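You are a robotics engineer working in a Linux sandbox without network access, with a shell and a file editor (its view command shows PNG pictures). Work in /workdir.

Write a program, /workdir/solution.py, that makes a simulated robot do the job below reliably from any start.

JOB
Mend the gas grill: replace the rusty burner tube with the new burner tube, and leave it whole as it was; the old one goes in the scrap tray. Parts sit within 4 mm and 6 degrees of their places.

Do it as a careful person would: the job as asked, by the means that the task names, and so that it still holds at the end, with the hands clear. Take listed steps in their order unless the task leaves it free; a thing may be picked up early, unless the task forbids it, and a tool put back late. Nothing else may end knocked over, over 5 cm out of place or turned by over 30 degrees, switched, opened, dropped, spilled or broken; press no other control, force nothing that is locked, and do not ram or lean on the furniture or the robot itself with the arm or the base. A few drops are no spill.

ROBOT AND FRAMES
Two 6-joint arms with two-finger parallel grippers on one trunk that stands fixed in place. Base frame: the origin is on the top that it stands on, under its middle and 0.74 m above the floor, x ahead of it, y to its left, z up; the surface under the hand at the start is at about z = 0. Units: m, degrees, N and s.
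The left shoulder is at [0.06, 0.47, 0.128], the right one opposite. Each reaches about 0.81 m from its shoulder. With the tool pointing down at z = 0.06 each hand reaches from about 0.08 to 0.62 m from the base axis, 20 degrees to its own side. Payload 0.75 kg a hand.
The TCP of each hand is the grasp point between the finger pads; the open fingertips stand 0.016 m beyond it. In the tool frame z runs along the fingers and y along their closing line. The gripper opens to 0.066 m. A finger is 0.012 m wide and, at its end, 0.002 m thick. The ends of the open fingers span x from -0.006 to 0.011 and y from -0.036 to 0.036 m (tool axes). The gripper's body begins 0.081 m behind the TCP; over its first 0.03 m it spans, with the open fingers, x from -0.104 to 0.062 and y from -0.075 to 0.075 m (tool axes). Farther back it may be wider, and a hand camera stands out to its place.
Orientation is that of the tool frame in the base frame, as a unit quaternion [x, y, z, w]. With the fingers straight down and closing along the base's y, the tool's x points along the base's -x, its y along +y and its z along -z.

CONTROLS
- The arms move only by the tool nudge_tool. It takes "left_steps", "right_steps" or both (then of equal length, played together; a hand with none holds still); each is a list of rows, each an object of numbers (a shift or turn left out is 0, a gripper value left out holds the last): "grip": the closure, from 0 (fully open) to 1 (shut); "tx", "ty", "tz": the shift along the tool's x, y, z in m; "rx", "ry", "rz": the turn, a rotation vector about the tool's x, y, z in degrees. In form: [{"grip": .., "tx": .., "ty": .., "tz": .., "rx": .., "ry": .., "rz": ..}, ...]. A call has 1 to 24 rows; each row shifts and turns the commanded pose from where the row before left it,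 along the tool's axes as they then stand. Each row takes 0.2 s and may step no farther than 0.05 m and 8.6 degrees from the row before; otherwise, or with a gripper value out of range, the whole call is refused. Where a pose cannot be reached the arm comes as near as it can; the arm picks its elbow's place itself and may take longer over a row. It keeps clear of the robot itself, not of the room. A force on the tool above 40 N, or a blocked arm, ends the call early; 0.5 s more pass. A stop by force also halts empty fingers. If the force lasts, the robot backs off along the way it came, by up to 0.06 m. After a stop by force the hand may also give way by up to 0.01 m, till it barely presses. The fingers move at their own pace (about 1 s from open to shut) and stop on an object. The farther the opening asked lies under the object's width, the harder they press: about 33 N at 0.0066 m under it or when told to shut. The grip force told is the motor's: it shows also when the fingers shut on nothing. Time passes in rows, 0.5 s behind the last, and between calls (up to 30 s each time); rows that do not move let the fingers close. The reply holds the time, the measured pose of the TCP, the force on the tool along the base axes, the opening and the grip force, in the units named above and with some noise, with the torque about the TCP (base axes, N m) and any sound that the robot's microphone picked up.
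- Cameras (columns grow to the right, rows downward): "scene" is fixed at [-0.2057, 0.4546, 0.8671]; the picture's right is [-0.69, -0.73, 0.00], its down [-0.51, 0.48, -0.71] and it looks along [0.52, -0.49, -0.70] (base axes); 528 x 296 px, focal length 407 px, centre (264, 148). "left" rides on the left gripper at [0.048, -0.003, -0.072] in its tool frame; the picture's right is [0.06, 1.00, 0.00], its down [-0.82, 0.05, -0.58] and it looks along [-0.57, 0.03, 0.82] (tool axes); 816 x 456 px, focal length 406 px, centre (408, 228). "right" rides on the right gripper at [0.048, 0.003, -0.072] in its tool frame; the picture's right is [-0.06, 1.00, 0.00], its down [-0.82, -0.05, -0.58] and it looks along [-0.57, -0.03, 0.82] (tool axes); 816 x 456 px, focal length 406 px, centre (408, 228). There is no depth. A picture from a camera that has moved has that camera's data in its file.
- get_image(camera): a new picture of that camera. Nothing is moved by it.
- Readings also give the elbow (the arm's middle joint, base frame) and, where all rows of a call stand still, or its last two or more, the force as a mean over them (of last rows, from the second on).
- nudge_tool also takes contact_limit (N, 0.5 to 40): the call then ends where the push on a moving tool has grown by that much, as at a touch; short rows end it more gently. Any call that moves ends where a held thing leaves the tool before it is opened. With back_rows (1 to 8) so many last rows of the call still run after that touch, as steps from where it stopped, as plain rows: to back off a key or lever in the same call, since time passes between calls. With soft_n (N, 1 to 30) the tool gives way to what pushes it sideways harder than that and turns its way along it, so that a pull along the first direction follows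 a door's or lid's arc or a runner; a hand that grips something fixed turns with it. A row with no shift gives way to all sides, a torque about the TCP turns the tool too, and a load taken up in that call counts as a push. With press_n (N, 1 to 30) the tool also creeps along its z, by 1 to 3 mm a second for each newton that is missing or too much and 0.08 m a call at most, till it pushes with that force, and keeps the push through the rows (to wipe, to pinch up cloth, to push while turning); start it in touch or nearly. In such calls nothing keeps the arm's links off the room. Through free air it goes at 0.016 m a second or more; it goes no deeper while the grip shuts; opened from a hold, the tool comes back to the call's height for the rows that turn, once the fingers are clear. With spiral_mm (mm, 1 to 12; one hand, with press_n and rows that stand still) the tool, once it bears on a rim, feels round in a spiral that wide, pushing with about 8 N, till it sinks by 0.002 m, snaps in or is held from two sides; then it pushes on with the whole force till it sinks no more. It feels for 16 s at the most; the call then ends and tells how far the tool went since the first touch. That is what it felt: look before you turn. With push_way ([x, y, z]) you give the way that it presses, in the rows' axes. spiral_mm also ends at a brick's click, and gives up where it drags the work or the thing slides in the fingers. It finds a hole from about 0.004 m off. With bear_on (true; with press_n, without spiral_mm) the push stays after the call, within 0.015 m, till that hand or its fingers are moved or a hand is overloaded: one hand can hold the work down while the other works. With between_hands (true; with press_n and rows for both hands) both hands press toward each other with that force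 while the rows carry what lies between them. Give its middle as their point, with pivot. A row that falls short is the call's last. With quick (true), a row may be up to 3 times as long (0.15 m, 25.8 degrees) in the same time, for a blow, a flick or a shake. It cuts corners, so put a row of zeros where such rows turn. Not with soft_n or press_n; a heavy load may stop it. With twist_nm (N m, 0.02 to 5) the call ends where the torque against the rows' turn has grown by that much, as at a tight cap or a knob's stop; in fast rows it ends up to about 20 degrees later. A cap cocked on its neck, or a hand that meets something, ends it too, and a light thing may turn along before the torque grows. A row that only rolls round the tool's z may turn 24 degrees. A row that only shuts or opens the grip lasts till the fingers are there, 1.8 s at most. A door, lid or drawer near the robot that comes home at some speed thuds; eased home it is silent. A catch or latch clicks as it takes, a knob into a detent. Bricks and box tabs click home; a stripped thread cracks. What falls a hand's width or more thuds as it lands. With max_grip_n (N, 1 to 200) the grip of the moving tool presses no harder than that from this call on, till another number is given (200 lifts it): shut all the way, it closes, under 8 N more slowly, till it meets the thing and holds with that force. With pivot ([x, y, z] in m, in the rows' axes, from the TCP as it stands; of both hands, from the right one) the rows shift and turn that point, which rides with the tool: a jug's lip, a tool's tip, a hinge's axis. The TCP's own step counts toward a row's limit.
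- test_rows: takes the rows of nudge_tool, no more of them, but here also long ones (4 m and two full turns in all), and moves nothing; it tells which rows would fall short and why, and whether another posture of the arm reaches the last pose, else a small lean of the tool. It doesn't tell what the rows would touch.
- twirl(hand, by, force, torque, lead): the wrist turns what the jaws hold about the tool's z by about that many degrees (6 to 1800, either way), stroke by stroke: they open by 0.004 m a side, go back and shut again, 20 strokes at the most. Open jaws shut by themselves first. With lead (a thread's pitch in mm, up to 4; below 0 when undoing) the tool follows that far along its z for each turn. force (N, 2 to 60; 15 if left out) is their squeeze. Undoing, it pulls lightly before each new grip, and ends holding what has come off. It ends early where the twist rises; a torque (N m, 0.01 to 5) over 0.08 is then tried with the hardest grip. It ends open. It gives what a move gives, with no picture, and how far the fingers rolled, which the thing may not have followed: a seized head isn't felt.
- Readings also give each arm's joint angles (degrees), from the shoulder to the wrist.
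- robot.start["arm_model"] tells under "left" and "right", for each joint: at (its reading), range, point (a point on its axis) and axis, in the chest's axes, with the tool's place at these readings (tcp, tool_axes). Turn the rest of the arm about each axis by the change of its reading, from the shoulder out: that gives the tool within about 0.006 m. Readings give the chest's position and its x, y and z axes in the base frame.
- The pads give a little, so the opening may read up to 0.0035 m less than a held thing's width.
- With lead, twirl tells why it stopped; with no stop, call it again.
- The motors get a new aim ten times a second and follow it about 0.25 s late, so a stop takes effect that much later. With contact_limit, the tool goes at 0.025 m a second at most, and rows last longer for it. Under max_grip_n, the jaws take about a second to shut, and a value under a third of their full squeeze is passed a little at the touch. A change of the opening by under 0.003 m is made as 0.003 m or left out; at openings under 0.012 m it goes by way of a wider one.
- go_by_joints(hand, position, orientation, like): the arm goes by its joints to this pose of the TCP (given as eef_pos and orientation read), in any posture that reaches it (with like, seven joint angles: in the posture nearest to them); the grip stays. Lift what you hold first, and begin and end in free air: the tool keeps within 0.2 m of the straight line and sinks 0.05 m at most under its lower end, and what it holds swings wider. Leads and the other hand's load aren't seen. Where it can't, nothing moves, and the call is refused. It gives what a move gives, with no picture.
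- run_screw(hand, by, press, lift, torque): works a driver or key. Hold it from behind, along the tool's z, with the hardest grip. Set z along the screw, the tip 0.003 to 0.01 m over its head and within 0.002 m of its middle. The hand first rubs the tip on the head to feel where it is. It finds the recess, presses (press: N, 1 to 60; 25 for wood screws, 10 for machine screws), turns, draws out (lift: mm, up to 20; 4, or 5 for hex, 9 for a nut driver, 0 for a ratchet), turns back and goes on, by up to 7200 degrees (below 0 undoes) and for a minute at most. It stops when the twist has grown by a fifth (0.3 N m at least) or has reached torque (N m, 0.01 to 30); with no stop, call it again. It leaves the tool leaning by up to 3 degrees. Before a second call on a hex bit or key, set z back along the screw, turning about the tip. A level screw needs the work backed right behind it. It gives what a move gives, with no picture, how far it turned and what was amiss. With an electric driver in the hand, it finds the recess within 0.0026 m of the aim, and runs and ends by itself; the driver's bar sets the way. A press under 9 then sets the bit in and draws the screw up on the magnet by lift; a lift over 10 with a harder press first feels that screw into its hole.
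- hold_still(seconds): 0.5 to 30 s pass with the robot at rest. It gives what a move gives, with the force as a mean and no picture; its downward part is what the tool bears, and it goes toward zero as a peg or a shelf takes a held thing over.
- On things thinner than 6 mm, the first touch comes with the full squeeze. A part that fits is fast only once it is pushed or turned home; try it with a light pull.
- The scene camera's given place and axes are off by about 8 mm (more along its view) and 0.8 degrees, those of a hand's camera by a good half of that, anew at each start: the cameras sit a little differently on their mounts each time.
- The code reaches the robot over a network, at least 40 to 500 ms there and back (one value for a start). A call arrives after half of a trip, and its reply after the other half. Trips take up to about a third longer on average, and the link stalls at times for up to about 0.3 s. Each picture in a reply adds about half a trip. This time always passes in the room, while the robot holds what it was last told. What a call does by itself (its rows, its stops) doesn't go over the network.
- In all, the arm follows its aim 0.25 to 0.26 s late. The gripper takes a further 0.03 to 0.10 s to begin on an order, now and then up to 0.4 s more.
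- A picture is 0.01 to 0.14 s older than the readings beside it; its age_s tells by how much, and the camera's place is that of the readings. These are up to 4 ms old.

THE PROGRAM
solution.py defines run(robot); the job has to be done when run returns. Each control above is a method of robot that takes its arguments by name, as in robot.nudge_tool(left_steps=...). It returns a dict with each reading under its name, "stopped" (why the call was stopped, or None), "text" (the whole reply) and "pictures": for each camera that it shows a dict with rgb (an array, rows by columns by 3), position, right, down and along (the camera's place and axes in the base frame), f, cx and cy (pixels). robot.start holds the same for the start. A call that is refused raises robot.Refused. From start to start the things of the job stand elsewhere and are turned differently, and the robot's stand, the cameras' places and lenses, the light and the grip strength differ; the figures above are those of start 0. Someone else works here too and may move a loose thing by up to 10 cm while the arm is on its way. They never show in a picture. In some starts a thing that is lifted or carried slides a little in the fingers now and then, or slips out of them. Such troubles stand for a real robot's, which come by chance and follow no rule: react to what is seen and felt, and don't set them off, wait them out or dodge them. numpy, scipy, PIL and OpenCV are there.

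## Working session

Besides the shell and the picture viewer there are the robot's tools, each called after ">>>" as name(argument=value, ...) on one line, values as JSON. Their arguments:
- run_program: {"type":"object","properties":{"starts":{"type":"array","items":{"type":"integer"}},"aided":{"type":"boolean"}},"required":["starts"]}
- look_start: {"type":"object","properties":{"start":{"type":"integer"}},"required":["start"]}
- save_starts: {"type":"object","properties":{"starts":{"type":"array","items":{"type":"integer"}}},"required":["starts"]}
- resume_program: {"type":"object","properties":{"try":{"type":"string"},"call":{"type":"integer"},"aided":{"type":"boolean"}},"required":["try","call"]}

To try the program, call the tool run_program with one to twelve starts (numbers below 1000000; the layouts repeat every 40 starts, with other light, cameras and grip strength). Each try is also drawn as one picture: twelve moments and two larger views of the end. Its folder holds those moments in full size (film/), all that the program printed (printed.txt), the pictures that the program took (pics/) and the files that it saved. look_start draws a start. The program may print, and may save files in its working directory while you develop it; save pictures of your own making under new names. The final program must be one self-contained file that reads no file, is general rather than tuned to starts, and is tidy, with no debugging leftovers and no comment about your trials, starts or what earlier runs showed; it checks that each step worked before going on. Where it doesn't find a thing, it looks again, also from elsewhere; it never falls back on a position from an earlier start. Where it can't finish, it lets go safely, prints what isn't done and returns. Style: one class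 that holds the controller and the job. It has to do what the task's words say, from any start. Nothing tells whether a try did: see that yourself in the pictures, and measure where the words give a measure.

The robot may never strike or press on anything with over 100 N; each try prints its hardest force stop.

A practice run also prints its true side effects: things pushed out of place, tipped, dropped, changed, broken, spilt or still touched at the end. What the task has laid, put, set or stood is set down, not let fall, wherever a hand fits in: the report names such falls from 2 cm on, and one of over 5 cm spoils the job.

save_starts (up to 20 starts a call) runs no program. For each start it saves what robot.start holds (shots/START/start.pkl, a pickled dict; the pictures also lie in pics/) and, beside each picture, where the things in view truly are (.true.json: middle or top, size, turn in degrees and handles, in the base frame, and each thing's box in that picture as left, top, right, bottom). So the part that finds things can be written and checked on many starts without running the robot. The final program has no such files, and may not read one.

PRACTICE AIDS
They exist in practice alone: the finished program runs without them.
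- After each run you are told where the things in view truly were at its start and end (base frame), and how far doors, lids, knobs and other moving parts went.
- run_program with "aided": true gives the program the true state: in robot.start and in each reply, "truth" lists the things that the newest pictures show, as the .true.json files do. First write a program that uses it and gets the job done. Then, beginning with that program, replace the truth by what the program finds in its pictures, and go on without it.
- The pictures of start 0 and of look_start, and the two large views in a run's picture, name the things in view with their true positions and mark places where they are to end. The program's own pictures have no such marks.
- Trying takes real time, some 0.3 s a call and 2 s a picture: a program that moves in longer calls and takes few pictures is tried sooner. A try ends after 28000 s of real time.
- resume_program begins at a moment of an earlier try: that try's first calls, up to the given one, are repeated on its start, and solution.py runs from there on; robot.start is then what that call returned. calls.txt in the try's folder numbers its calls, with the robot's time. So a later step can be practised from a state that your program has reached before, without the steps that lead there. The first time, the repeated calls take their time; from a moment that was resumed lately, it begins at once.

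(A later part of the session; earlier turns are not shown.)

```bash
cd /workdir; ls -la . src dev | head -120; wc -l src/*.py
```

```text
.:
total 112
drwxr-xr-x  8 agent agent  4096 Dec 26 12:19 .
drwxr-xr-x 22 root  root   4096 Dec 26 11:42 ..
drwxr-xr-x  2 agent agent  4096 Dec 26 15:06 dev
drwxr-xr-x  2 agent agent  4096 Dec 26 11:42 pics
drwxr-xr-x 47 agent agent  4096 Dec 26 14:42 runs
drwxr-xr-x 42 agent agent  4096 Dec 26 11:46 shots
-rw-r--r--  1 agent agent 81568 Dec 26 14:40 solution.py
drwxr-xr-x  2 agent agent  4096 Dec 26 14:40 src
drwxr-xr-x  3 agent agent  4096 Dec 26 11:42 start0

dev:
total 14044
drwxr-xr-x 2 agent agent    4096 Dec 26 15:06 .
drwxr-xr-x 8 agent agent    4096 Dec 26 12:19 ..
-rw-r--r-- 1 agent agent    2552 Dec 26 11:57 Ts005.pkl
-rw-r--r-- 1 agent agent 1858358 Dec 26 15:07 a.png
-rw-r--r-- 1 agent agent     488 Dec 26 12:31 an1.py
-rw-r--r-- 1 agent agent 1525520 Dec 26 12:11 b.png
-rw-r--r-- 1 agent agent     102 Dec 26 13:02 b.sh
-rw-r--r-- 1 agent agent   33588 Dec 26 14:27 bench.pkl
-rw-r--r-- 1 agent agent     749 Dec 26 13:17 bm.py
-rw-r--r-- 1 agent agent     898 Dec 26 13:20 bm2.py
-rw-r--r-- 1 agent agent    1036 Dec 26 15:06 bm3.py
-rw-r--r-- 1 agent agent   14798 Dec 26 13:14 bodyb.pkl
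-rw-r--r-- 1 agent agent     962 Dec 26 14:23 c1.py
-rw-r--r-- 1 agent agent     624 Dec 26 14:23 c2.py
-rw-r--r-- 1 agent agent    1181 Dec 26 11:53 crop.py
-rw-r--r-- 1 agent agent    6285 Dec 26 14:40 devtail.py
-rw-r--r-- 1 agent agent    2347 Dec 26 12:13 dv.py
-rw-r--r-- 1 agent agent    1148 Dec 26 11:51 e1.py
-rw-r--r-- 1 agent agent    1132 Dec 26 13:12 e10.py
-rw-r--r-- 1 agent agent    1326 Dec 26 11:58 e2.py
-rw-r--r-- 1 agent agent    1593 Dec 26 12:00 e3.py
-rw-r--r-- 1 agent agent    1286 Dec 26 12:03 e4.py
-rw-r--r-- 1 agent agent    1274 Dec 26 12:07 e5.py
-rw-r--r-- 1 agent agent    2629 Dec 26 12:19 e6.py
-rw-r--r-- 1 agent agent    2296 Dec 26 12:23 e7.py
-rw-r--r-- 1 agent agent    3454 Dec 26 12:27 e8.py
-rw-r--r-- 1 agent agent    1282 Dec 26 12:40 e9.py
-rw-r--r-- 1 agent agent    2694 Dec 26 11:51 explib.py
-rw-r--r-- 1 agent agent    2411 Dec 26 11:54 f1.py
-rw-r--r-- 1 agent agent     727 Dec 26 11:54 f2.py
-rw-r--r-- 1 agent agent    1582 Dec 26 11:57 f3.py
-rw-r--r-- 1 agent agent    1458 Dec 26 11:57 f4.py
-rw-r--r-- 1 agent agent    1214 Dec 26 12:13 f5.py
-rw-r--r-- 1 agent agent    1525 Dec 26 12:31 f6.py
-rw-r--r-- 1 agent agent    1821 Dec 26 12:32 f7.py
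-rw-r--r-- 1 agent agent    1822 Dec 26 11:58 kin0.py
-rw-r--r-- 1 agent agent     816 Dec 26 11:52 lm.py
-rw-r--r-- 1 agent agent 3202974 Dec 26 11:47 m0.png
-rw-r--r-- 1 agent agent 3166123 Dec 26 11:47 m12.png
-rw-r--r-- 1 agent agent 3189495 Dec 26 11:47 m24.png
-rw-r--r-- 1 agent agent 1071210 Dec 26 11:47 m36.png
-rw-r--r-- 1 agent agent    1293 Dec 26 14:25 mk.py
-rw-r--r-- 1 agent agent     609 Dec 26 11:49 mont.py
-rw-r--r-- 1 agent agent    2453 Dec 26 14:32 nv.py
-rw-r--r-- 1 agent agent    3231 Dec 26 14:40 o0.txt
-rw-r--r-- 1 agent agent    3722 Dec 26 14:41 o1.txt
-rw-r--r-- 1 agent agent     552 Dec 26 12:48 old.py
-rw-r--r-- 1 agent agent    2693 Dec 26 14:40 p1.py
-rw-r--r-- 1 agent agent     969 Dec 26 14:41 p2.py
-rw-r--r-- 1 agent agent     551 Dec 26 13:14 p3.py
-rw-r--r-- 1 agent agent     816 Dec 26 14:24 r1.py
-rw-r--r-- 1 agent agent    1275 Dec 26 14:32 r2.py
-rw-r--r-- 1 agent agent    2289 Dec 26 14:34 r3.py
-rw-r--r-- 1 agent agent     777 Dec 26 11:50 reach.py
-rw-r--r-- 1 agent agent     613 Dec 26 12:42 sv.py
-rw-r--r-- 1 agent agent     758 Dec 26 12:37 t1.py
-rw-r--r-- 1 agent agent     816 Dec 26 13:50 t10.py
-rw-r--r-- 1 agent agent    1023 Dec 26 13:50 t11.py
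-rw-r--r-- 1 agent agent     850 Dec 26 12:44 t2.py
-rw-r--r-- 1 agent agent    2896 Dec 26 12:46 t3.py
-rw-r--r-- 1 agent agent     558 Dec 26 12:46 t4.py
-rw-r--r-- 1 agent agent     667 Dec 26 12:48 t5.py
-rw-r--r-- 1 agent agent     797 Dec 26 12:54 t6.py
-rw-r--r-- 1 agent agent     517 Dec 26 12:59 t7.py
-rw-r--r-- 1 agent agent     629 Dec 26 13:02 t8.py
-rw-r--r-- 1 agent agent    1132 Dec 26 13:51 t9.py
-rw-r--r-- 1 agent agent     642 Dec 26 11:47 tab.py
-rw-r--r-- 1 agent agent   31702 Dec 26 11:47 tab.txt
-rw-r--r-- 1 agent agent     974 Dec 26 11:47 tab2.py
-rw-r--r-- 1 agent agent     688 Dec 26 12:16 top.py
-rw-r--r-- 1 agent agent     512 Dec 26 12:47 tubep.pkl
-rw-r--r-- 1 agent agent    3210 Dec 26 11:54 vis0.py
-rw-r--r-- 1 agent agent    3836 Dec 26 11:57 vis1.py
-rw-r--r-- 1 agent agent     270 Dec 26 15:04 w.sh
-rw-r--r-- 1 agent agent     596 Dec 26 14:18 z1.py

src:
total 104
drwxr-xr-x 2 agent agent  4096 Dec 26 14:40 .
drwxr-xr-x 8 agent agent  4096 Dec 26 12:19 ..
-rw-r--r-- 1 agent agent  4575 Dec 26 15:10 00_head.py
-rw-r--r-- 1 agent agent 12827 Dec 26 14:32 10_vision.py
-rw-r--r-- 1 agent agent 15065 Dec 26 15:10 20_models.py
-rw-r--r-- 1 agent agent 10257 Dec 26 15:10 25_plan.py
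-rw-r--r-- 1 agent agent 12064 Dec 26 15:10 30_control.py
-rw-r--r-- 1 agent agent  5776 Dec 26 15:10 35_find.py
-rw-r--r-- 1 agent agent  6238 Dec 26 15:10 40_choose.py
-rw-r--r-- 1 agent agent 11477 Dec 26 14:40 45_job.py
-rw-r--r-- 1 agent agent   299 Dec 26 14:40 50_run.py
  133 src/00_head.py
  259 src/10_vision.py
  285 src/20_models.py
  212 src/25_plan.py
  257 src/30_control.py
  112 src/35_find.py
  104 src/40_choose.py
  246 src/45_job.py
    8 src/50_run.py
 1616 total
```

```bash
cd /workdir; cat src/00_head.py src/10_vision.py
```

```text
"""Replace the rusty burner tube of a gas grill with two arms and their hand cameras.

Poses are 4 x 4 matrices in the base frame, lengths are metres, angles are degrees.
"""
from contextlib import suppress
from itertools import product
from types import SimpleNamespace

import cv2
import numpy as np
from numpy.linalg import inv, norm
from scipy.optimize import least_squares
from scipy.spatial.transform import Rotation


# ---------------------------------------------------------------- geometry

def shift(x=0.0, y=0.0, z=0.0):
    """A translation; the arguments may be arrays."""
    x, y, z = np.broadcast_arrays(x, y, z)
    pose = np.tile(np.eye(4), x.shape + (1, 1))
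    pose[..., :3, 3] = np.stack([x, y, z], -1)
    return pose


def turn(axis, angle):
    """A rotation about "x", "y" or "z"; the angle may be an array."""
    angle = np.radians(angle)
    i, j = {"x": (1, 2), "y": (2, 0), "z": (0, 1)}[axis]
    pose = np.tile(np.eye(4), np.shape(angle) + (1, 1))
    pose[..., i, i] = pose[..., j, j] = np.cos(angle)
    pose[..., j, i] = np.sin(angle)
    pose[..., i, j] = -np.sin(angle)
    return pose


def from_vector(v):
    """The pose with translation v[:3] and rotation vector v[3:] in radians."""
    pose = shift(*v[:3])
    pose[:3, :3] = cv2.Rodrigues(np.array(v[3:], float))[0]
    return pose


def to_vector(pose):
    return np.r_[pose[:3, 3], Rotation.from_matrix(pose[:3, :3]).as_rotvec()]


def apply(pose, points):
    return points @ np.swapaxes(pose[..., :3, :3], -1, -2) + pose[..., None, :3, 3]


def gap(a, b):
    """Distance and angle between two poses."""
    v = to_vector(inv(a) @ b)
    return norm(v[:3]), np.degrees(norm(v[3:]))


def yaw_of(pose):
    return np.degrees(np.arctan2(pose[1, 0], pose[0, 0]))


def tilt_of(pose):
    return np.degrees(np.arccos(np.clip(pose[2, 2], -1, 1)))


def flat(x, y, yaw, z=0.0):
    return shift(x, y, z) @ turn("z", yaw)


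def flattened(pose):
    """The pose laid flat on the table."""
    return flat(*pose[:2, 3], yaw_of(pose))


def raised(pose, dz):
    return shift(z=dz) @ pose


def pointing_down(yaw, pitch=0.0, roll=0.0):
    """Tool axes that face the direction yaw; pitch swings the fingertips forward."""
    return turn("z", yaw) @ turn("y", -pitch) @ turn("x", roll) @ turn("y", 180)


# ---------------------------------------------------------------- the arms

SIDES = {"left": 1, "right": -1}
SHOULDER = np.array([0.06, 0.47, 0.128])
UPPER_ARM = (0.05955, 0.3)
FOREARM = 0.3
WRIST_TO_TCP = 0.2
JOINT_LOW = np.array([-170, -100, 24.5, -120, 12, -170])
JOINT_HIGH = np.array([170, 67, 165, 120, 123, 170])
USUAL_PLAY = np.array([0.18, 0.8, 0.38, 0.13, 0.14, 0.12])
FULL_OPENING = 0.066


def make_arm(name):
    """An arm: offset is how far its joints truly stand from their readings, eye its camera's mount."""
    return SimpleNamespace(
        name=name, side=SIDES[name], shoulder=SHOULDER * (1, SIDES[name], 1), offset=np.zeros(6),
        stated_eye=None, eye=None, lead=np.zeros(6), play=USUAL_PLAY.copy(),
        doubt=np.array([np.diag([play, 0.3 * play]) ** 2 for play in USUAL_PLAY]))


def forward(arm, q):
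    """Pose of the TCP for joint angles q[..., 6]."""
    q = np.moveaxis(np.asarray(q, float), -1, 0)
    return (shift(*arm.shoulder) @ turn("z", -q[0]) @ turn("y", q[1])
            @ shift(UPPER_ARM[0], 0, UPPER_ARM[1]) @ turn("y", q[2]) @ shift(z=FOREARM)
            @ turn("z", -q[3]) @ turn("y", q[4]) @ turn("z", -q[5]) @ shift(z=WRIST_TO_TCP))


def inverse(arm, pose):
    """Elbow-up joint angles for TCP poses; out of reach, the elbow comes out straight."""
    wrist = pose[..., :3, 3] - WRIST_TO_TCP * pose[..., :3, 2] - arm.shoulder
    waist = -np.arctan2(wrist[..., 1], wrist[..., 0])
    upper, crank = np.hypot(*UPPER_ARM), np.arctan2(*UPPER_ARM)
    bend = np.arccos(np.clip(((wrist ** 2).sum(-1) - upper ** 2 - FOREARM ** 2)
                             / (2 * upper * FOREARM), -1, 1))
    lean = (np.arctan2(np.hypot(wrist[..., 0], wrist[..., 1]), wrist[..., 2])
            - np.arctan2(FOREARM * np.sin(bend), upper + FOREARM * np.cos(bend)))
    m = turn("y", -np.degrees(lean + bend)) @ turn("z", np.degrees(waist)) @ pose
    return np.degrees(np.stack([
        waist, lean - crank, bend + crank, -np.arctan2(m[..., 1, 2], m[..., 0, 2]),
        np.arccos(np.clip(m[..., 2, 2], -1, 1)), -np.arctan2(m[..., 2, 1], -m[..., 2, 0])], -1))


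def read_pose(reply, arm):
    pose = shift(*reply[arm.name + "_eef_pos"])
    pose[:3, :3] = Rotation.from_quat(reply[arm.name + "_orientation"]).as_matrix()
    return pose


# ---------------------------------------------------------------- seeing edges

GREY, RED, YELLOW, EITHER, STEEL, RUST = range(6)
POINT, TANGENT, BRIGHT, FACING = (slice(i, i + 3) for i in (0, 3, 6, 9))
RADIUS, CHANNEL = 12, 13


def edge(a, b, bright, count, channel=GREY, radius=0.0, facing=(0, 0, 0)):
    """Samples of a straight edge; bright points to the side with more of the channel.

    With a radius it is one flank of a bright round bar whose axis runs from a to b.
    With facing, it shows only to a camera on that side.
    """
    a, b = np.array(a, float), np.array(b, float)
    points = a + np.outer((np.arange(count) + 0.5) / count, b - a)
    rest = np.r_[(b - a) / norm(b - a), bright, facing, radius, channel]
    return np.c_[points, np.tile(rest, (count, 1))]


def bar(a, b, radius, count, channel=GREY):
    return np.vstack([edge(a, b, (0, 0, 0), count, channel, s * radius) for s in (-1, 1)])


def spot(centre, u, v, count):
    """Samples round a dark ellipse with the half axes u and v."""
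    angles = np.arange(count) * 2 * np.pi / count
    rays = np.outer(np.cos(angles), u) + np.outer(np.sin(angles), v)
    sides = np.outer(-np.sin(angles), u) + np.outer(np.cos(angles), v)
    normal = np.cross(u, v)
    return np.vstack([edge(centre + ray - side, centre + ray + side, ray, 1,
                           facing=normal / norm(normal)) for ray, side in zip(rays, sides)])


def moved(model, pose):
    model = model.copy()
    model[:, POINT] = apply(pose, model[:, POINT])
    for column in (TANGENT, BRIGHT, FACING):
        model[:, column] = model[:, column] @ pose[:3, :3].T
    return model


def gradients(rgb, blur):
    """For grey, red and yellow, the gradient of a measure that hardly depends on the light."""
    r, g, b = np.moveaxis(cv2.GaussianBlur(rgb.astype(np.float32), (0, 0), blur), -1, 0)
    grey = (r + g + b) / 3
    channels = (60 * np.log(grey + 25), 120 * (r - (g + b) / 2) / (grey + 60),
                100 * ((r + g) / 2 - b) / (grey + 60))
    return [np.dstack([cv2.Sobel(c, cv2.CV_32F, 1, 0), cv2.Sobel(c, cv2.CV_32F, 0, 1)]) / 8
            for c in channels]


def make_view(picture):
    axes = Rotation.from_matrix(np.c_[picture["right"], picture["down"], picture["along"]])
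    pose = shift(*picture["position"])
    pose[:3, :3] = axes.as_matrix()
    rgb = np.ascontiguousarray(picture["rgb"])
    return SimpleNamespace(rgb=rgb, pose=pose, f=picture["f"], slopes=gradients(rgb, 0.6),
                           centre=np.array([picture["cx"], picture["cy"]]) - 0.5,
                           hidden=np.zeros(rgb.shape[:2], np.uint8), tint=np.ones(3))


def pixels(view, points):
    """Where points in the camera's frame show in its picture."""
    depth = points[..., 2:]
    return np.where(depth > 0.015, view.f * points[..., :2] / np.maximum(depth, 0.015)
                    + view.centre, -1000.0)


def sample(image, uv, outside=0, mode=cv2.INTER_LINEAR):
    return cv2.remap(image, uv.astype(np.float32), None, mode, borderValue=outside)


def hide(view, points, margin=4):
    """Mark the convex outline of points in the base frame as hidden from the view."""
    points = apply(inv(view.pose), points)
    points[:, 2] = np.maximum(points[:, 2], 0.016)
    outline = cv2.convexHull(pixels(view, points).astype(np.int32))
    cv2.fillConvexPoly(view.hidden, outline, 1)
    cv2.polylines(view.hidden, [outline], True, 1, 2 * margin)


def outline_in(view, model, pose):
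    """Points in the camera's frame, their normals in the picture and whether they face it."""
    model = moved(model, inv(view.pose) @ pose)
    points, radius = model[:, POINT], model[:, RADIUS]
    across = np.cross(model[:, TANGENT], points)
    across /= norm(across, axis=1, keepdims=True) + 1e-12
    side = np.where(radius != 0, -np.sign(radius), np.sign((across * model[:, BRIGHT]).sum(1)))
    normals = across[:, :2] / (norm(across[:, :2], axis=1, keepdims=True) + 1e-12)
    facing = -(model[:, FACING] * points).sum(1) / norm(points, axis=1)
    shows = (facing > 0.3) | ~model[:, FACING].any(1)
    return points + across * radius[:, None], normals * side[:, None], shows


def match_edges(view, model, pose, reach):
    """Look along each sample's normal, reach pixels either way, for the edge it stands for."""
    points, normals, shows = outline_in(view, model, pose)
    uv = pixels(view, points)
    steps = np.arange(-reach - 0.5, reach + 0.6, 0.5)
    rays = uv[:, None] + normals[:, None] * steps[:, None]
    strength = np.zeros(rays.shape[:2])
    for channel in np.unique(model[:, CHANNEL]).astype(int):
        rows = model[:, CHANNEL] == channel
        nx, ny = normals[rows].T[:, :, None]
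        for source in ((GREY, RED) if channel == EITHER else (channel,)):
            gx, gy = np.moveaxis(sample(view.slopes[source], rays[rows], 0, cv2.INTER_CUBIC), -1, 0)
            along = np.abs(gx * nx + gy * ny) if channel == EITHER else gx * nx + gy * ny
            strength[rows] += np.maximum(along - np.abs(gx * ny - gy * nx), 0)
    hidden = sample(view.hidden, rays, 1, cv2.INTER_NEAREST) > 0
    strength[hidden] = 0
    before, here, after = strength[:, :-2], strength[:, 1:-1], strength[:, 2:]
    peaks = (here >= before) & (here > after) & (here > 1.5)
    merit = peaks * np.sqrt(here) * np.exp(-0.85 * (steps[1:-1] / reach) ** 2)
    best = np.arange(len(uv)), merit.argmax(1)
    curve = np.minimum(before[best] - 2 * here[best] + after[best], -1e-6)
    offset = steps[1:-1][best[1]] + 0.25 * (before[best] - after[best]) / curve
    shows &= ~hidden[:, len(steps) // 2]
    return uv + normals * offset[:, None], normals, shows & (merit[best] > 0), shows


def fit(view, model, pose, frame, sigma, reaches, start=np.zeros(6)):
    """Move the model onto the picture's edges.

    The pose may change by about sigma (metres, degrees) along and round the axes of frame.
    """
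    sigma = np.r_[sigma[:3], np.radians(sigma[3:])]
    v, local = start * sigma, inv(frame) @ pose
    hits, shows = np.zeros(0), np.zeros(1)
    for reach in reaches:
        found, normals, good, shows = match_edges(view, model, frame @ from_vector(v) @ local, reach)
        if good.sum() < 6:
            hits = np.zeros(0)
            break
        found, normals, used = found[good], normals[good], model[good]
        scale = max(0.8, reach / 4)
        axes = inv(view.pose) @ frame
        for _ in range(3):
            points = outline_in(view, used, frame @ from_vector(v) @ local)[0]
            miss = ((pixels(view, points) - found) * normals).sum(1)
            pull = np.c_[normals, -(normals * points[:, :2]).sum(1) / points[:, 2]]
            pull = (pull * view.f / points[:, 2:]) @ axes[:3, :3]
            slope = np.c_[pull, np.cross(apply(inv(axes), points) - v[:3], pull)]
            weight = 1 / (1 + (miss / scale) ** 2) / (2 * scale) ** 2
            normal = (slope.T * weight) @ slope + np.diag(sigma ** -2)
            v = v - np.linalg.solve(normal, (slope.T * weight) @ miss + v / sigma ** 2)
        hits = np.exp(-0.5 * (miss / 1.2) ** 2)
    return SimpleNamespace(pose=frame @ from_vector(v) @ local, hits=hits.sum(),
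                           share=hits.sum() / max(shows.sum(), 20),
                           merit=hits.sum() - 0.3 * shows.sum() - 0.5 * norm(v / sigma) ** 2)


def best_fit(view, model, pose, frame, sigma, reaches, tries):
    """The best of several fits, begun from scattered poses."""
    starts = np.random.default_rng(0).normal(size=(tries, 6)) * (np.arange(tries) > 0)[:, None]
    return max((fit(view, model, pose, frame, sigma, reaches, s) for s in starts),
               key=lambda result: result.merit)


def top_view(view, centre, half, z, cell):
    """The picture drawn onto the level z round centre, and which cells it really shows."""
    ticks = np.arange(-round(half / cell), round(half / cell) + 1) * cell
    x, y = np.meshgrid(centre[0] + ticks, centre[1] + ticks)
    uv = pixels(view, apply(inv(view.pose), np.dstack([x, y, np.full_like(x, z)])))
    distance = norm(view.pose[:3, 3] - (centre[0], centre[1], z))
    smooth = cv2.GaussianBlur(view.rgb, (0, 0), max(0.3, 0.35 * cell * view.f / distance))
    return sample(smooth, uv), sample(view.hidden, uv, 1, cv2.INTER_NEAREST) == 0


def is_rust(view, rgb):
    r, g, b = np.moveaxis((rgb + 8.0) / view.tint, -1, 0)
    return (r > 1.3 * g) & (r < 2.4 * g) & (g > 1.1 * b) & (g < 1.8 * b) & (rgb.min(-1) < 180)


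def is_yellow(view, rgb):
    r, g, b = np.moveaxis((rgb + 8.0) / view.tint, -1, 0)
    return (g > 1.5 * b) & (r < 1.6 * g)


def stripes(view, rgb, channel, normal, cell):
    """How much each cell of a top view lies on a stripe of steel or rust as wide as a tube."""
    levels = np.log((rgb + 8.0) / view.tint)
    tone = is_rust(view, rgb) if channel == RUST else 2 * levels.min(-1) - levels.max(-1)
    tone = cv2.GaussianBlur(tone.astype(np.float32), (0, 0), 0.004 / cell)
    step = np.round(normal * 0.024 / cell).astype(int)
    rise = np.maximum(tone - np.maximum(np.roll(tone, step, (1, 0)), np.roll(tone, -step, (1, 0))), 0)
    return rise / (rise + 0.15) - 0.2


def borders(slopes, channel, normal, slack):
    """How much each cell of a top view lies within slack cells of an edge with that normal."""
    (nx, ny), total = normal, 0
    for source in ((GREY, RED) if channel == EITHER else (channel,)):
        gx, gy = np.moveaxis(slopes[source], -1, 0)
        along = np.abs(gx * nx + gy * ny) if channel == EITHER else gx * nx + gy * ny
        total = total + np.maximum(along - 1.5 * np.abs(gx * ny - gy * nx), 0)
    total = cv2.dilate((total / (total + 3)).astype(np.float32), np.ones((2 * slack + 1,) * 2))
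    return total - cv2.blur(total, (15, 15)) / 2 - 0.1


def scan(view, model, z, centre, half, yaws, count, cell=0.002, slack=1):
    """Slide and turn a model that rests at height z over a square; return its best poses."""
    model = moved(model, shift(z=z))
    level = np.median(model[:, 2])
    size = round(half / cell)
    side, pad = 2 * size + 1, round((norm(model[:, :2], axis=1).max() + 0.06) / cell)
    rgb, shown = top_view(view, centre, (size + pad) * cell, level, cell)
    shown = cv2.erode(shown.astype(np.uint8), np.ones((2 * slack + 3,) * 2)).astype(np.float32)
    slopes, responses = gradients(rgb, 0.5), {}

    def response(channel, octant):
        if (channel, octant) not in responses:
            normal = np.array([np.cos(octant * np.pi / 8), np.sin(octant * np.pi / 8)])
            responses[channel, octant] = shown * (
                stripes(view, rgb, channel, normal, cell) if channel in (STEEL, RUST)
                else borders(slopes, channel, normal, slack))
        return responses[channel, octant]

    eye = view.pose[:3, 3]
    scores = np.zeros((len(yaws), side, side), np.float32)
    for score, yaw in zip(scores, yaws):
        points, normals, shows = outline_in(view, model, flat(*centre[:2], yaw))
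        marks = []
        for ray in (points, points + 1e-4 * np.c_[-normals[:, 1], normals[:, 0], 0 * shows]):
            ray = ray @ view.pose[:3, :3].T
            marks.append(eye[:2] + ray[:, :2] * (level - eye[2]) / ray[:, 2:])
        run = marks[1] - marks[0]
        octants = np.round(np.arctan2(run[:, 0], -run[:, 1]) * 8 / np.pi).astype(int) % 16
        cells = np.clip(np.round((marks[0] - centre[:2]) / cell).astype(int), -pad, pad) + pad
        for (i, j), octant, channel in zip(cells[shows], octants[shows], model[shows, CHANNEL]):
            score += response(int(channel), octant)[j:j + side, i:i + side]
    poses = []
    for _ in range(count):
        k, j, i = np.unravel_index(scores.argmax(), scores.shape)
        poses.append(flat(centre[0] + (i - size) * cell, centre[1] + (j - size) * cell, yaws[k], z))
        near = np.abs((np.asarray(yaws) - yaws[k] + 90) % 180 - 90) < 10
        scores[near, max(j - 5, 0):j + 6, max(i - 5, 0):i + 6] = -np.inf
    return poses


def reaches_for(view, pose, distance):
    """How many pixels to search, round by round, for something up to that far from pose."""
    first = np.clip(distance * view.f / norm(view.pose[:3, 3] - pose[:3, 3]), 5, 30)
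    return [round(first), round(0.6 * first), max(round(0.3 * first), 3), 3, 2]


def colours_at(view, points):
    """The colours at those of the points, in the base frame, that the view shows."""
    uv = pixels(view, apply(inv(view.pose), points))[None]
    return sample(view.rgb, uv)[sample(view.hidden, uv, 1, cv2.INTER_NEAREST) == 0]


def hide_fingers(view, opening):
    """Mark the fingers as hidden; they are grey, so their colour is the camera's tint."""
    for side in (-1, 1):
        hide(view, apply(view.tool, finger_hull(opening, side)))
    grey = view.rgb[cv2.erode(view.hidden, np.ones((25, 25))) > 0] + 8.0
    view.tint = np.median(grey / grey[:, 1:2], axis=0)
```

```bash
cd /workdir; cat src/20_models.py
```

```text
# ---------------------------------------------------------------- the things

RIM = (0.166, 0.116, 0.128)
HALF_PITCH = 0.084
PADS = shift(z=0.008)
TUBE_ENDS = np.array([(0, -0.094, 0.026), (0, 0.098, 0.003)])


def rim_edges():
    a, b, z = RIM
    return np.vstack([edge((s * a, -b, z), (s * a, b, z), (s, 0, 0), 30, RED) for s in (-1, 1)]
                     + [edge((-a, s * b, z), (a, s * b, z), (0, s, 0), 40, RED) for s in (-1, 1)])


def grate_edges():
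    rows = [bar((-0.07, y, 0.0155), (0.07, y, 0.0155), 0.0024, 8) for y in np.arange(-5, 6) * 0.022]
    for s in (-1, 1):
        rows.append(edge((s * 0.08, -0.112, 0.018), (s * 0.08, 0.112, 0.018), (-s, 0, 0), 40))
        rows += [edge((s * 0.074, y - 0.006, 0.018), (s * 0.074, y + 0.006, 0.018), (s, 0, 0), 2)
                 for y in np.arange(-4.5, 5) * 0.022]
        rows += [edge((s * 0.074, e * 0.114, 0.018), (s * 0.08, e * 0.114, 0.018), (0, -e, 0), 3)
                 for e in (-1, 1)]
    return np.vstack(rows)


def shield_edges():
    rows = []
    for s in (-1, 1):
        for y in np.arange(-2, 3) * 0.0492:
            rows += [edge((s * 0.026, y + e * 0.0146, 0.0129), (s * 0.002, y + e * 0.0146, 0.025),
                          (0, -e, 0), 5) for e in (-1, 1)]
            rows.append(edge((s * 0.0281, y - 0.014, 0.0119), (s * 0.0281, y + 0.014, 0.0119),
                             (-s, 0, 0), 6, EITHER))
        for y in np.arange(-1.5, 2) * 0.0492:
            rows += [edge((s * x, y - 0.008, 0.0118), (s * x, y + 0.008, 0.0118), (s * e, 0, 0), 3)
                     for x, e in ((0.0281, -1), (0.0259, 1))]
    return np.vstack(rows)


def tube_edges():
    """The collar with its window lies toward -y, the tab with its hole toward +y."""
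    rows = [bar((0, -0.076, 0.013), (0, 0.06, 0.013), 0.01106, 24, EITHER),
            bar((0, -0.106, 0.013), (0, -0.082, 0.013), 0.013, 5, EITHER),
            edge((-0.011, 0.0693, 0.0238), (0.011, 0.0693, 0.0238), (0, 1, 0), 20, EITHER),
            edge((-0.014, 0.1095, 0.0025), (0.014, 0.1095, 0.0025), (0, -1, 0), 8, EITHER),
            spot(np.array([0, 0.0983, 0.0025]), (0.0035, 0, 0), (0, 0.0035, 0), 10)]
    rows[-2][:, FACING], rows[-1][:, FACING] = (0, 0.21, 0.98), (0, 0.37, 0.93)
    ports = np.vstack([spot(np.array([0, k * 0.008, 0.0111]), (0.00104, 0, 0), (0, 0.00104, 0),
                            8 if abs(k) == 8 else 4) for k in range(-8, 9)])
    ports[:, FACING] *= 1.6
    for s in (-1, 1):
        rows += [moved(ports, shift(z=0.013) @ turn("y", s * 38)),
                 edge((s * 0.0141, 0.088, 0.0025), (s * 0.0141, 0.1095, 0.0025), (-s, 0, 0), 6, EITHER),
                 edge((s * 0.0038, -0.1017, 0.0258), (s * 0.0038, -0.0863, 0.0258), (s, 0, 0), 6),
                 edge((-0.0038, s * 0.0077 - 0.094, 0.0258), (0.0038, s * 0.0077 - 0.094, 0.0258),
                      (0, s, 0), 6)]
    return np.vstack(rows)


def tube_flanks(channel):
    return bar((0, -0.1, 0.013), (0, 0.075, 0.013), 0.0113, 24, channel)


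def finger_edges(opening):
    rows = []
    for s in (-1, 1):
        y = s * opening / 2
        rows += [edge((-0.0022, y, 0.016), (-0.019, y + s * 0.0047, -0.03), (0, -s, 0), 20),
                 edge((0.0077, y, 0.016), (-0.0022, y, 0.016), (0, -s, 0), 8),
                 edge((0.0077, y + s * 0.0017, 0.016), (0.0139, y + s * 0.0153, -0.015),
                      (1, 0, 0.3), 20)]
    return np.vstack(rows)


def finger_hull(opening, side):
    """Corners, in the tool's frame, of what a finger hides from its camera."""
    corners = np.array([(-0.0022, 0, 0.016), (0.0077, 0, 0.016), (0.0077, 0.0017, 0.016),
                        (-0.026, 0.0068, -0.05), (0.0185, 0.0255, -0.038), (0.012, 0.06, -0.05),
                        (-0.026, 0.09, -0.05)])
    return (corners + (0, opening / 2, 0)) * (1, side, 1)


def tray_edges():
    a, b, z = 0.06, 0.14, 0.028
    return np.vstack([edge((s * a, 0.01 - b, z), (s * a, b - 0.01, z), (-s, 0, 0), 30, YELLOW)
                      for s in (-1, 1)]
                     + [edge((0.01 - a, s * b, z), (a - 0.01, s * b, z), (0, -s, 0), 15, YELLOW)
                        for s in (-1, 1)])


def box_corners(size):
    """Corners of a box of half width, half length and height that stands on its origin."""
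    return np.array(list(product((-size[0], size[0]), (-size[1], size[1]), (0, size[2]))))


def make_tray():
    return SimpleNamespace(name="scrap tray", edges=tray_edges(), rough=tray_edges(), period=0,
                           size=(0.06, 0.14, 0.028), turns=(0, 180), pose=None, seen=False)


def make_part(grasps, **facts):
    """A part of the grill.

    seat is its pose in the grill, and up to entry above that it can touch what guides it there.
    The fingers come opened to spread and close on width. Its pattern repeats along y with period.
    rough is the model that is scanned for, solids are boxes that hide what lies behind the part.
    Between two looks it may move in the fingers by about creep; the hand makes up for a turn of
    up to leeway round each of its axes. Each grasp is a pose of the TCP in the part's frame, its
    cost and whether the hand fits into the firebox that way. To drag it, a grasp may be shifted
    by one of its handles.
    """
    part = SimpleNamespace(**facts, pose=None, seen=False, held=None, untouched=True)
    part.grasps, part.awkward, part.narrow = (np.array(column) for column in zip(*grasps))
    part.shunned = {name: np.zeros(len(grasps)) for name in SIDES}
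    part.corners = box_corners(part.size)
    part.drags = np.array([shift(x, y) @ grasp for x, y in part.handles for grasp in part.grasps])
    part.rough = facts.get("rough", part.edges[::2])
    part.solids = facts.get("solids", [part.corners])
    part.outline = np.array(list(product((-1, 0, 1), np.linspace(-1, 1, 9), [0]))) * part.size
    return part


def make_grate():
    grasps = [(shift(0, y, 0.0155) @ pointing_down(facing, pitch, roll) @ inv(PADS),
               (pitch / 30) ** 2 + (roll / 8) ** 2 + 70 * abs(y), True)
              for facing, pitch, roll, y in product((0, 180), (0, 8, 16, 24), (-5, 0, 5),
                                                    (-0.022, 0, 0.022))]
    solids = ([box_corners((0.08, 0.0025, 0.005)) + (0, k * 0.022, 0.013) for k in range(-5, 6)]
              + [box_corners((0.003, 0.114, 0.006)) + (s * 0.077, 0, 0.012) for s in (-1, 1)])
    return make_part(grasps, name="grate", edges=grate_edges(), size=(0.08, 0.114, 0.018),
                     solids=solids, seat=shift(HALF_PITCH, 0, 0.107), entry=0.013, offcentre=0,
                     spread=0.058, width=0.048, period=0.022, turns=(0, 180), rolls=(-5, 0, 5),
                     creep=(0.0002, 0.001, 0.0015, 1.5, 1.5, 1), leeway=(6, 4, 10),
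                     handles=product((-0.045, 0, 0.045), (-0.066, 0, 0.066)))


def make_shield():
    grasps = [(shift(0, y, 0.008) @ pointing_down(facing, pitch) @ shift(z=-0.012),
               (pitch / 35) ** 2 + 25 * abs(y), True)
              for facing, pitch, y in product((90, -90), (0, 7, 14, 21), (-0.012, 0, 0.012))]
    return make_part(grasps, name="heat shield", edges=shield_edges(), size=(0.028, 0.113, 0.026),
                     seat=shift(HALF_PITCH, 0, 0.075), entry=0.016, offcentre=0,
                     spread=FULL_OPENING, width=0.0556, period=0.0492, turns=(0, 180), rolls=(-6, 0, 6),
                     creep=(0.001, 0.0015, 0.0015, 1.5, 2, 1), leeway=(6, 3, 10),
                     handles=product([0], (-0.08, -0.04, 0, 0.04, 0.08)))


def make_tube(name, colour):
    narrow = [(0, 0), (0, 4), (0, 8), (7, 0), (7, 5), (14, 0), (14, 3), (18, 0)]
    wide = [(0, 16), (7, 11), (7, 16), (15, 8), (15, 16), (28, 0), (28, 7), (28, 16)]
    grasps = [(shift(0, y, 0.013) @ pointing_down(facing, pitch, signed) @ shift(z=-(roll / 320) ** 2)
               @ inv(PADS), (pitch / 35) ** 2 + (roll / 12) ** 2 + 60 * abs(y), (pitch, roll) in narrow)
              for (pitch, roll), facing, y in product(narrow + wide, (90, -90), (-0.008, 0, 0.008))
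              for signed in sorted({-roll, roll})]
    rough = np.vstack([edge((0, -0.107, 0.015), (0, 0.107, 0.015), (1, 0, 0), 40, colour),
                       tube_flanks(GREY if colour == STEEL else EITHER)])
    return make_part(grasps, name=name, edges=tube_edges(), rough=rough, size=(0.014, 0.11, 0.026),
                     seat=shift(HALF_PITCH, 0.004, 0.046), entry=0.024, offcentre=0.004,
                     spread=0.042, width=0.0205, period=0.008, turns=(0,), rolls=range(-45, 46, 15),
                     creep=(0.001, 0.0015, 0.0015, 1.5, 2, 1), leeway=(6, 1.5, 10),
                     handles=product([0], (-0.06, -0.03, 0, 0.03, 0.055)))


def rustiness(view, tube):
    """For points on the back of a tube at that pose, whether they show the colour of rust."""
    back = np.array(list(product(np.linspace(-0.008, 0.008, 9), np.linspace(-0.1, 0.07, 170), [0.02])))
    return is_rust(view, colours_at(view, apply(tube, back)))


def yellowness(view, tray):
    floor = np.array(list(product(np.linspace(-0.04, 0.04, 9), np.linspace(-0.12, 0.12, 25), [0.004])))
    return is_yellow(view, colours_at(view, apply(tray, floor)))


def share_of(flags):
    return flags.sum() / max(len(flags), 1)


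def guess_poses(view, thing, z, centre, half):
    """Poses up to half from centre at which a thing that rests at height z may show.

    A tube is found as a line first, and then tried along that line either way round.
    """
    poses = scan(view, thing.rough, z, centre, half, np.arange(0, 180, 2.5), 12)
    if len(thing.turns) > 1:
        return poses[:4]
    fits = [best_fit(view, tube_flanks(EITHER), pose, pose, (0.003, 0.001, 0.0005, 0.3, 0.3, 3),
                     reaches_for(view, pose, 0.005), 3) for pose in poses]
    lines = []
    for result in sorted(fits, key=lambda r: -r.merit):
        if all((np.abs(inv(line) @ result.pose)[(0, 1, 0), (3, 3, 1)] > (0.004, 0.03, 0.05)).any()
               for line in lines):
            lines.append(result.pose)
    slides = (shift(y=np.arange(-5, 6) * thing.period)[:, None] @ turn("z", (0, 180))).reshape(-1, 4, 4)
    return [max((fit(view, thing.edges, pose, pose, (0.002, 0.003, 0.002, 1, 2, 1),
                     reaches_for(view, pose, 0.003)[::2]) for pose in line @ slides),
                key=lambda r: r.merit).pose for line in lines[:4]]


def track(view, thing, pose, frame, sigma, trusted=False):
    """Fit a thing near pose, also one step of its pattern to either side.

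    A trusted pose is not given up for such a step as long as it suits the picture.
    """
    if trusted:
        first = best_fit(view, thing.edges, pose, frame, sigma, reaches_for(view, pose, 0.002), 4)
        if first.share > 0.6 and abs((inv(pose) @ first.pose)[1, 3]) < 0.0025:
            return first
    first = best_fit(view, thing.edges, pose, frame, sigma, reaches_for(view, pose, 2.5 * max(sigma[:3])), 6)
    if not thing.period or first.share < 0.3:
        return first
    results = [fit(view, thing.edges, first.pose @ shift(y=k * thing.period), frame, sigma, (3, 2))
               for k in (-1, 0, 1)]
    return max(results, key=lambda r: r.merit - 3 * norm(r.pose[:3, 3] - pose[:3, 3]) / thing.period)


def track_in_hand(view, part):
    """The pose of a held part, or None; it may have slid, swung or rolled between the pads."""
    pose, pads = view.tool @ part.held, view.tool @ PADS
    edges = part.edges.copy()
    edges[~edges[:, FACING].any(1), CHANNEL] = EITHER
    part = SimpleNamespace(**{**vars(part), "edges": edges})
    frame = pose.copy()
    frame[:3, 3] = pads[:3, 3]
    result = track(view, part, pose, frame, part.creep, trusted=True)
    if result.share < 0.62 or result.hits < 45:
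        along = "x" if abs(part.held[0, 0]) > 0.5 else "y"
        starts = [raised(pads, -slide) @ turn("y", swing) @ inv(pads) @ frame @ turn(along, roll)
                  @ inv(frame) @ pose for slide, swing, roll in product(
                      (-0.003, 0, 0.0035, 0.007), (-30, -20, -12, -6, 0, 6, 12, 20, 30), part.rolls)]
        wide = np.multiply(part.creep, (1, 1, 1.3, 2, 2, 1))
        results = [fit(view, edges[::2], start, start @ inv(pose) @ frame, wide, (16, 9, 5, 3))
                   for start in starts]
        results = [track(view, part, r.pose, r.pose @ inv(pose) @ frame, wide)
                   for r in sorted(results, key=lambda r: -r.merit)[:4]]
        result = max([result] + results, key=lambda r: r.merit)
    return result.pose if result.share > 0.52 and result.hits > 45 else None


def hold(part, held):
    """Note how a part lies in the fingers, and work out the grasp to place it by.

    That is the true grasp, but turned no farther from the planned one than the part's leeway;
    skew is the angle that is left over. The grasp aloft is higher by as much as the part droops.
    """
    turned = np.degrees(to_vector(inv(part.way.grasp @ held))[3:])
    excess = turned - np.clip(turned, np.negative(part.leeway), part.leeway)
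    pads = shift(*(inv(held) @ PADS)[:3, 3])
    rest = pads @ from_vector(np.r_[0, 0, 0, -np.radians(excess)]) @ inv(pads)
    part.held, part.grasp, part.skew = held, rest @ inv(held), norm(excess)
    part.aloft = raised(part.grasp, -min(apply(rest, part.corners)[:, 2].min(), 0))


def alike(thing, pose, other):
    """Of the poses that look the same for a thing, the one that is turned most like other."""
    return min((pose @ turn("z", yaw) for yaw in thing.turns), key=lambda p: gap(p, other)[1])


def sits(part, goal, height, level):
    """Whether every corner of the part is that near to where it is at goal."""
    miss = apply(alike(part, part.pose, goal), part.corners) - apply(goal, part.corners)
    return np.abs(miss[:, 2]).max() < height and norm(miss[:, :2], axis=1).max() < level


OTHER_HALF = np.vstack([rim_edges(), moved(grate_edges(), shift(-HALF_PITCH, 0, 0.107))])
WHOLE_GRILL = np.vstack([OTHER_HALF, moved(grate_edges(), shift(HALF_PITCH, 0, 0.107))])
GRILL_BOXES = ((0.173, 0.123, 0.128), (0.206, 0.055, 0.11), (0.16, 0.136, 0.1), (0.1, 0.156, 0.09))
ROBOT_BOXES = [(shift(x=-0.1), (0.115, 0.025, 1)), (shift(), (0.045, 0.045, 0.09))] + [
    (flat(SHOULDER[0], side * SHOULDER[1], yaw), (0.11, 0.05, 1))
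    for side, yaw in product((1, -1), (0, 45, 90, 135))]


def sight_grill(view, model, near):
    """The pose of the grill in a hand's picture, or None; the camera's pose may be degrees off."""
    poses = scan(view, model[::3], 0, near[:2, 3], 0.2, yaw_of(near) + np.arange(-90, 90, 3), 3, 0.004)
    results = []
    for pose in [near] + poses:
        rough = best_fit(view, rim_edges(), pose, raised(pose, RIM[2]),
                         (0.015, 0.015, 0.015, 4, 4, 3), (40, 25, 15, 8), 3)
        results.append(best_fit(view, model, rough.pose, rough.pose @ shift(z=RIM[2]),
                                (0.003, 0.003, 0.003, 1, 1, 0.7), (8, 5, 3, 3), 4))
    result = max(results, key=lambda r: r.merit)
    return result.pose if result.share > 0.6 and result.hits > len(model) / 4 else None
```

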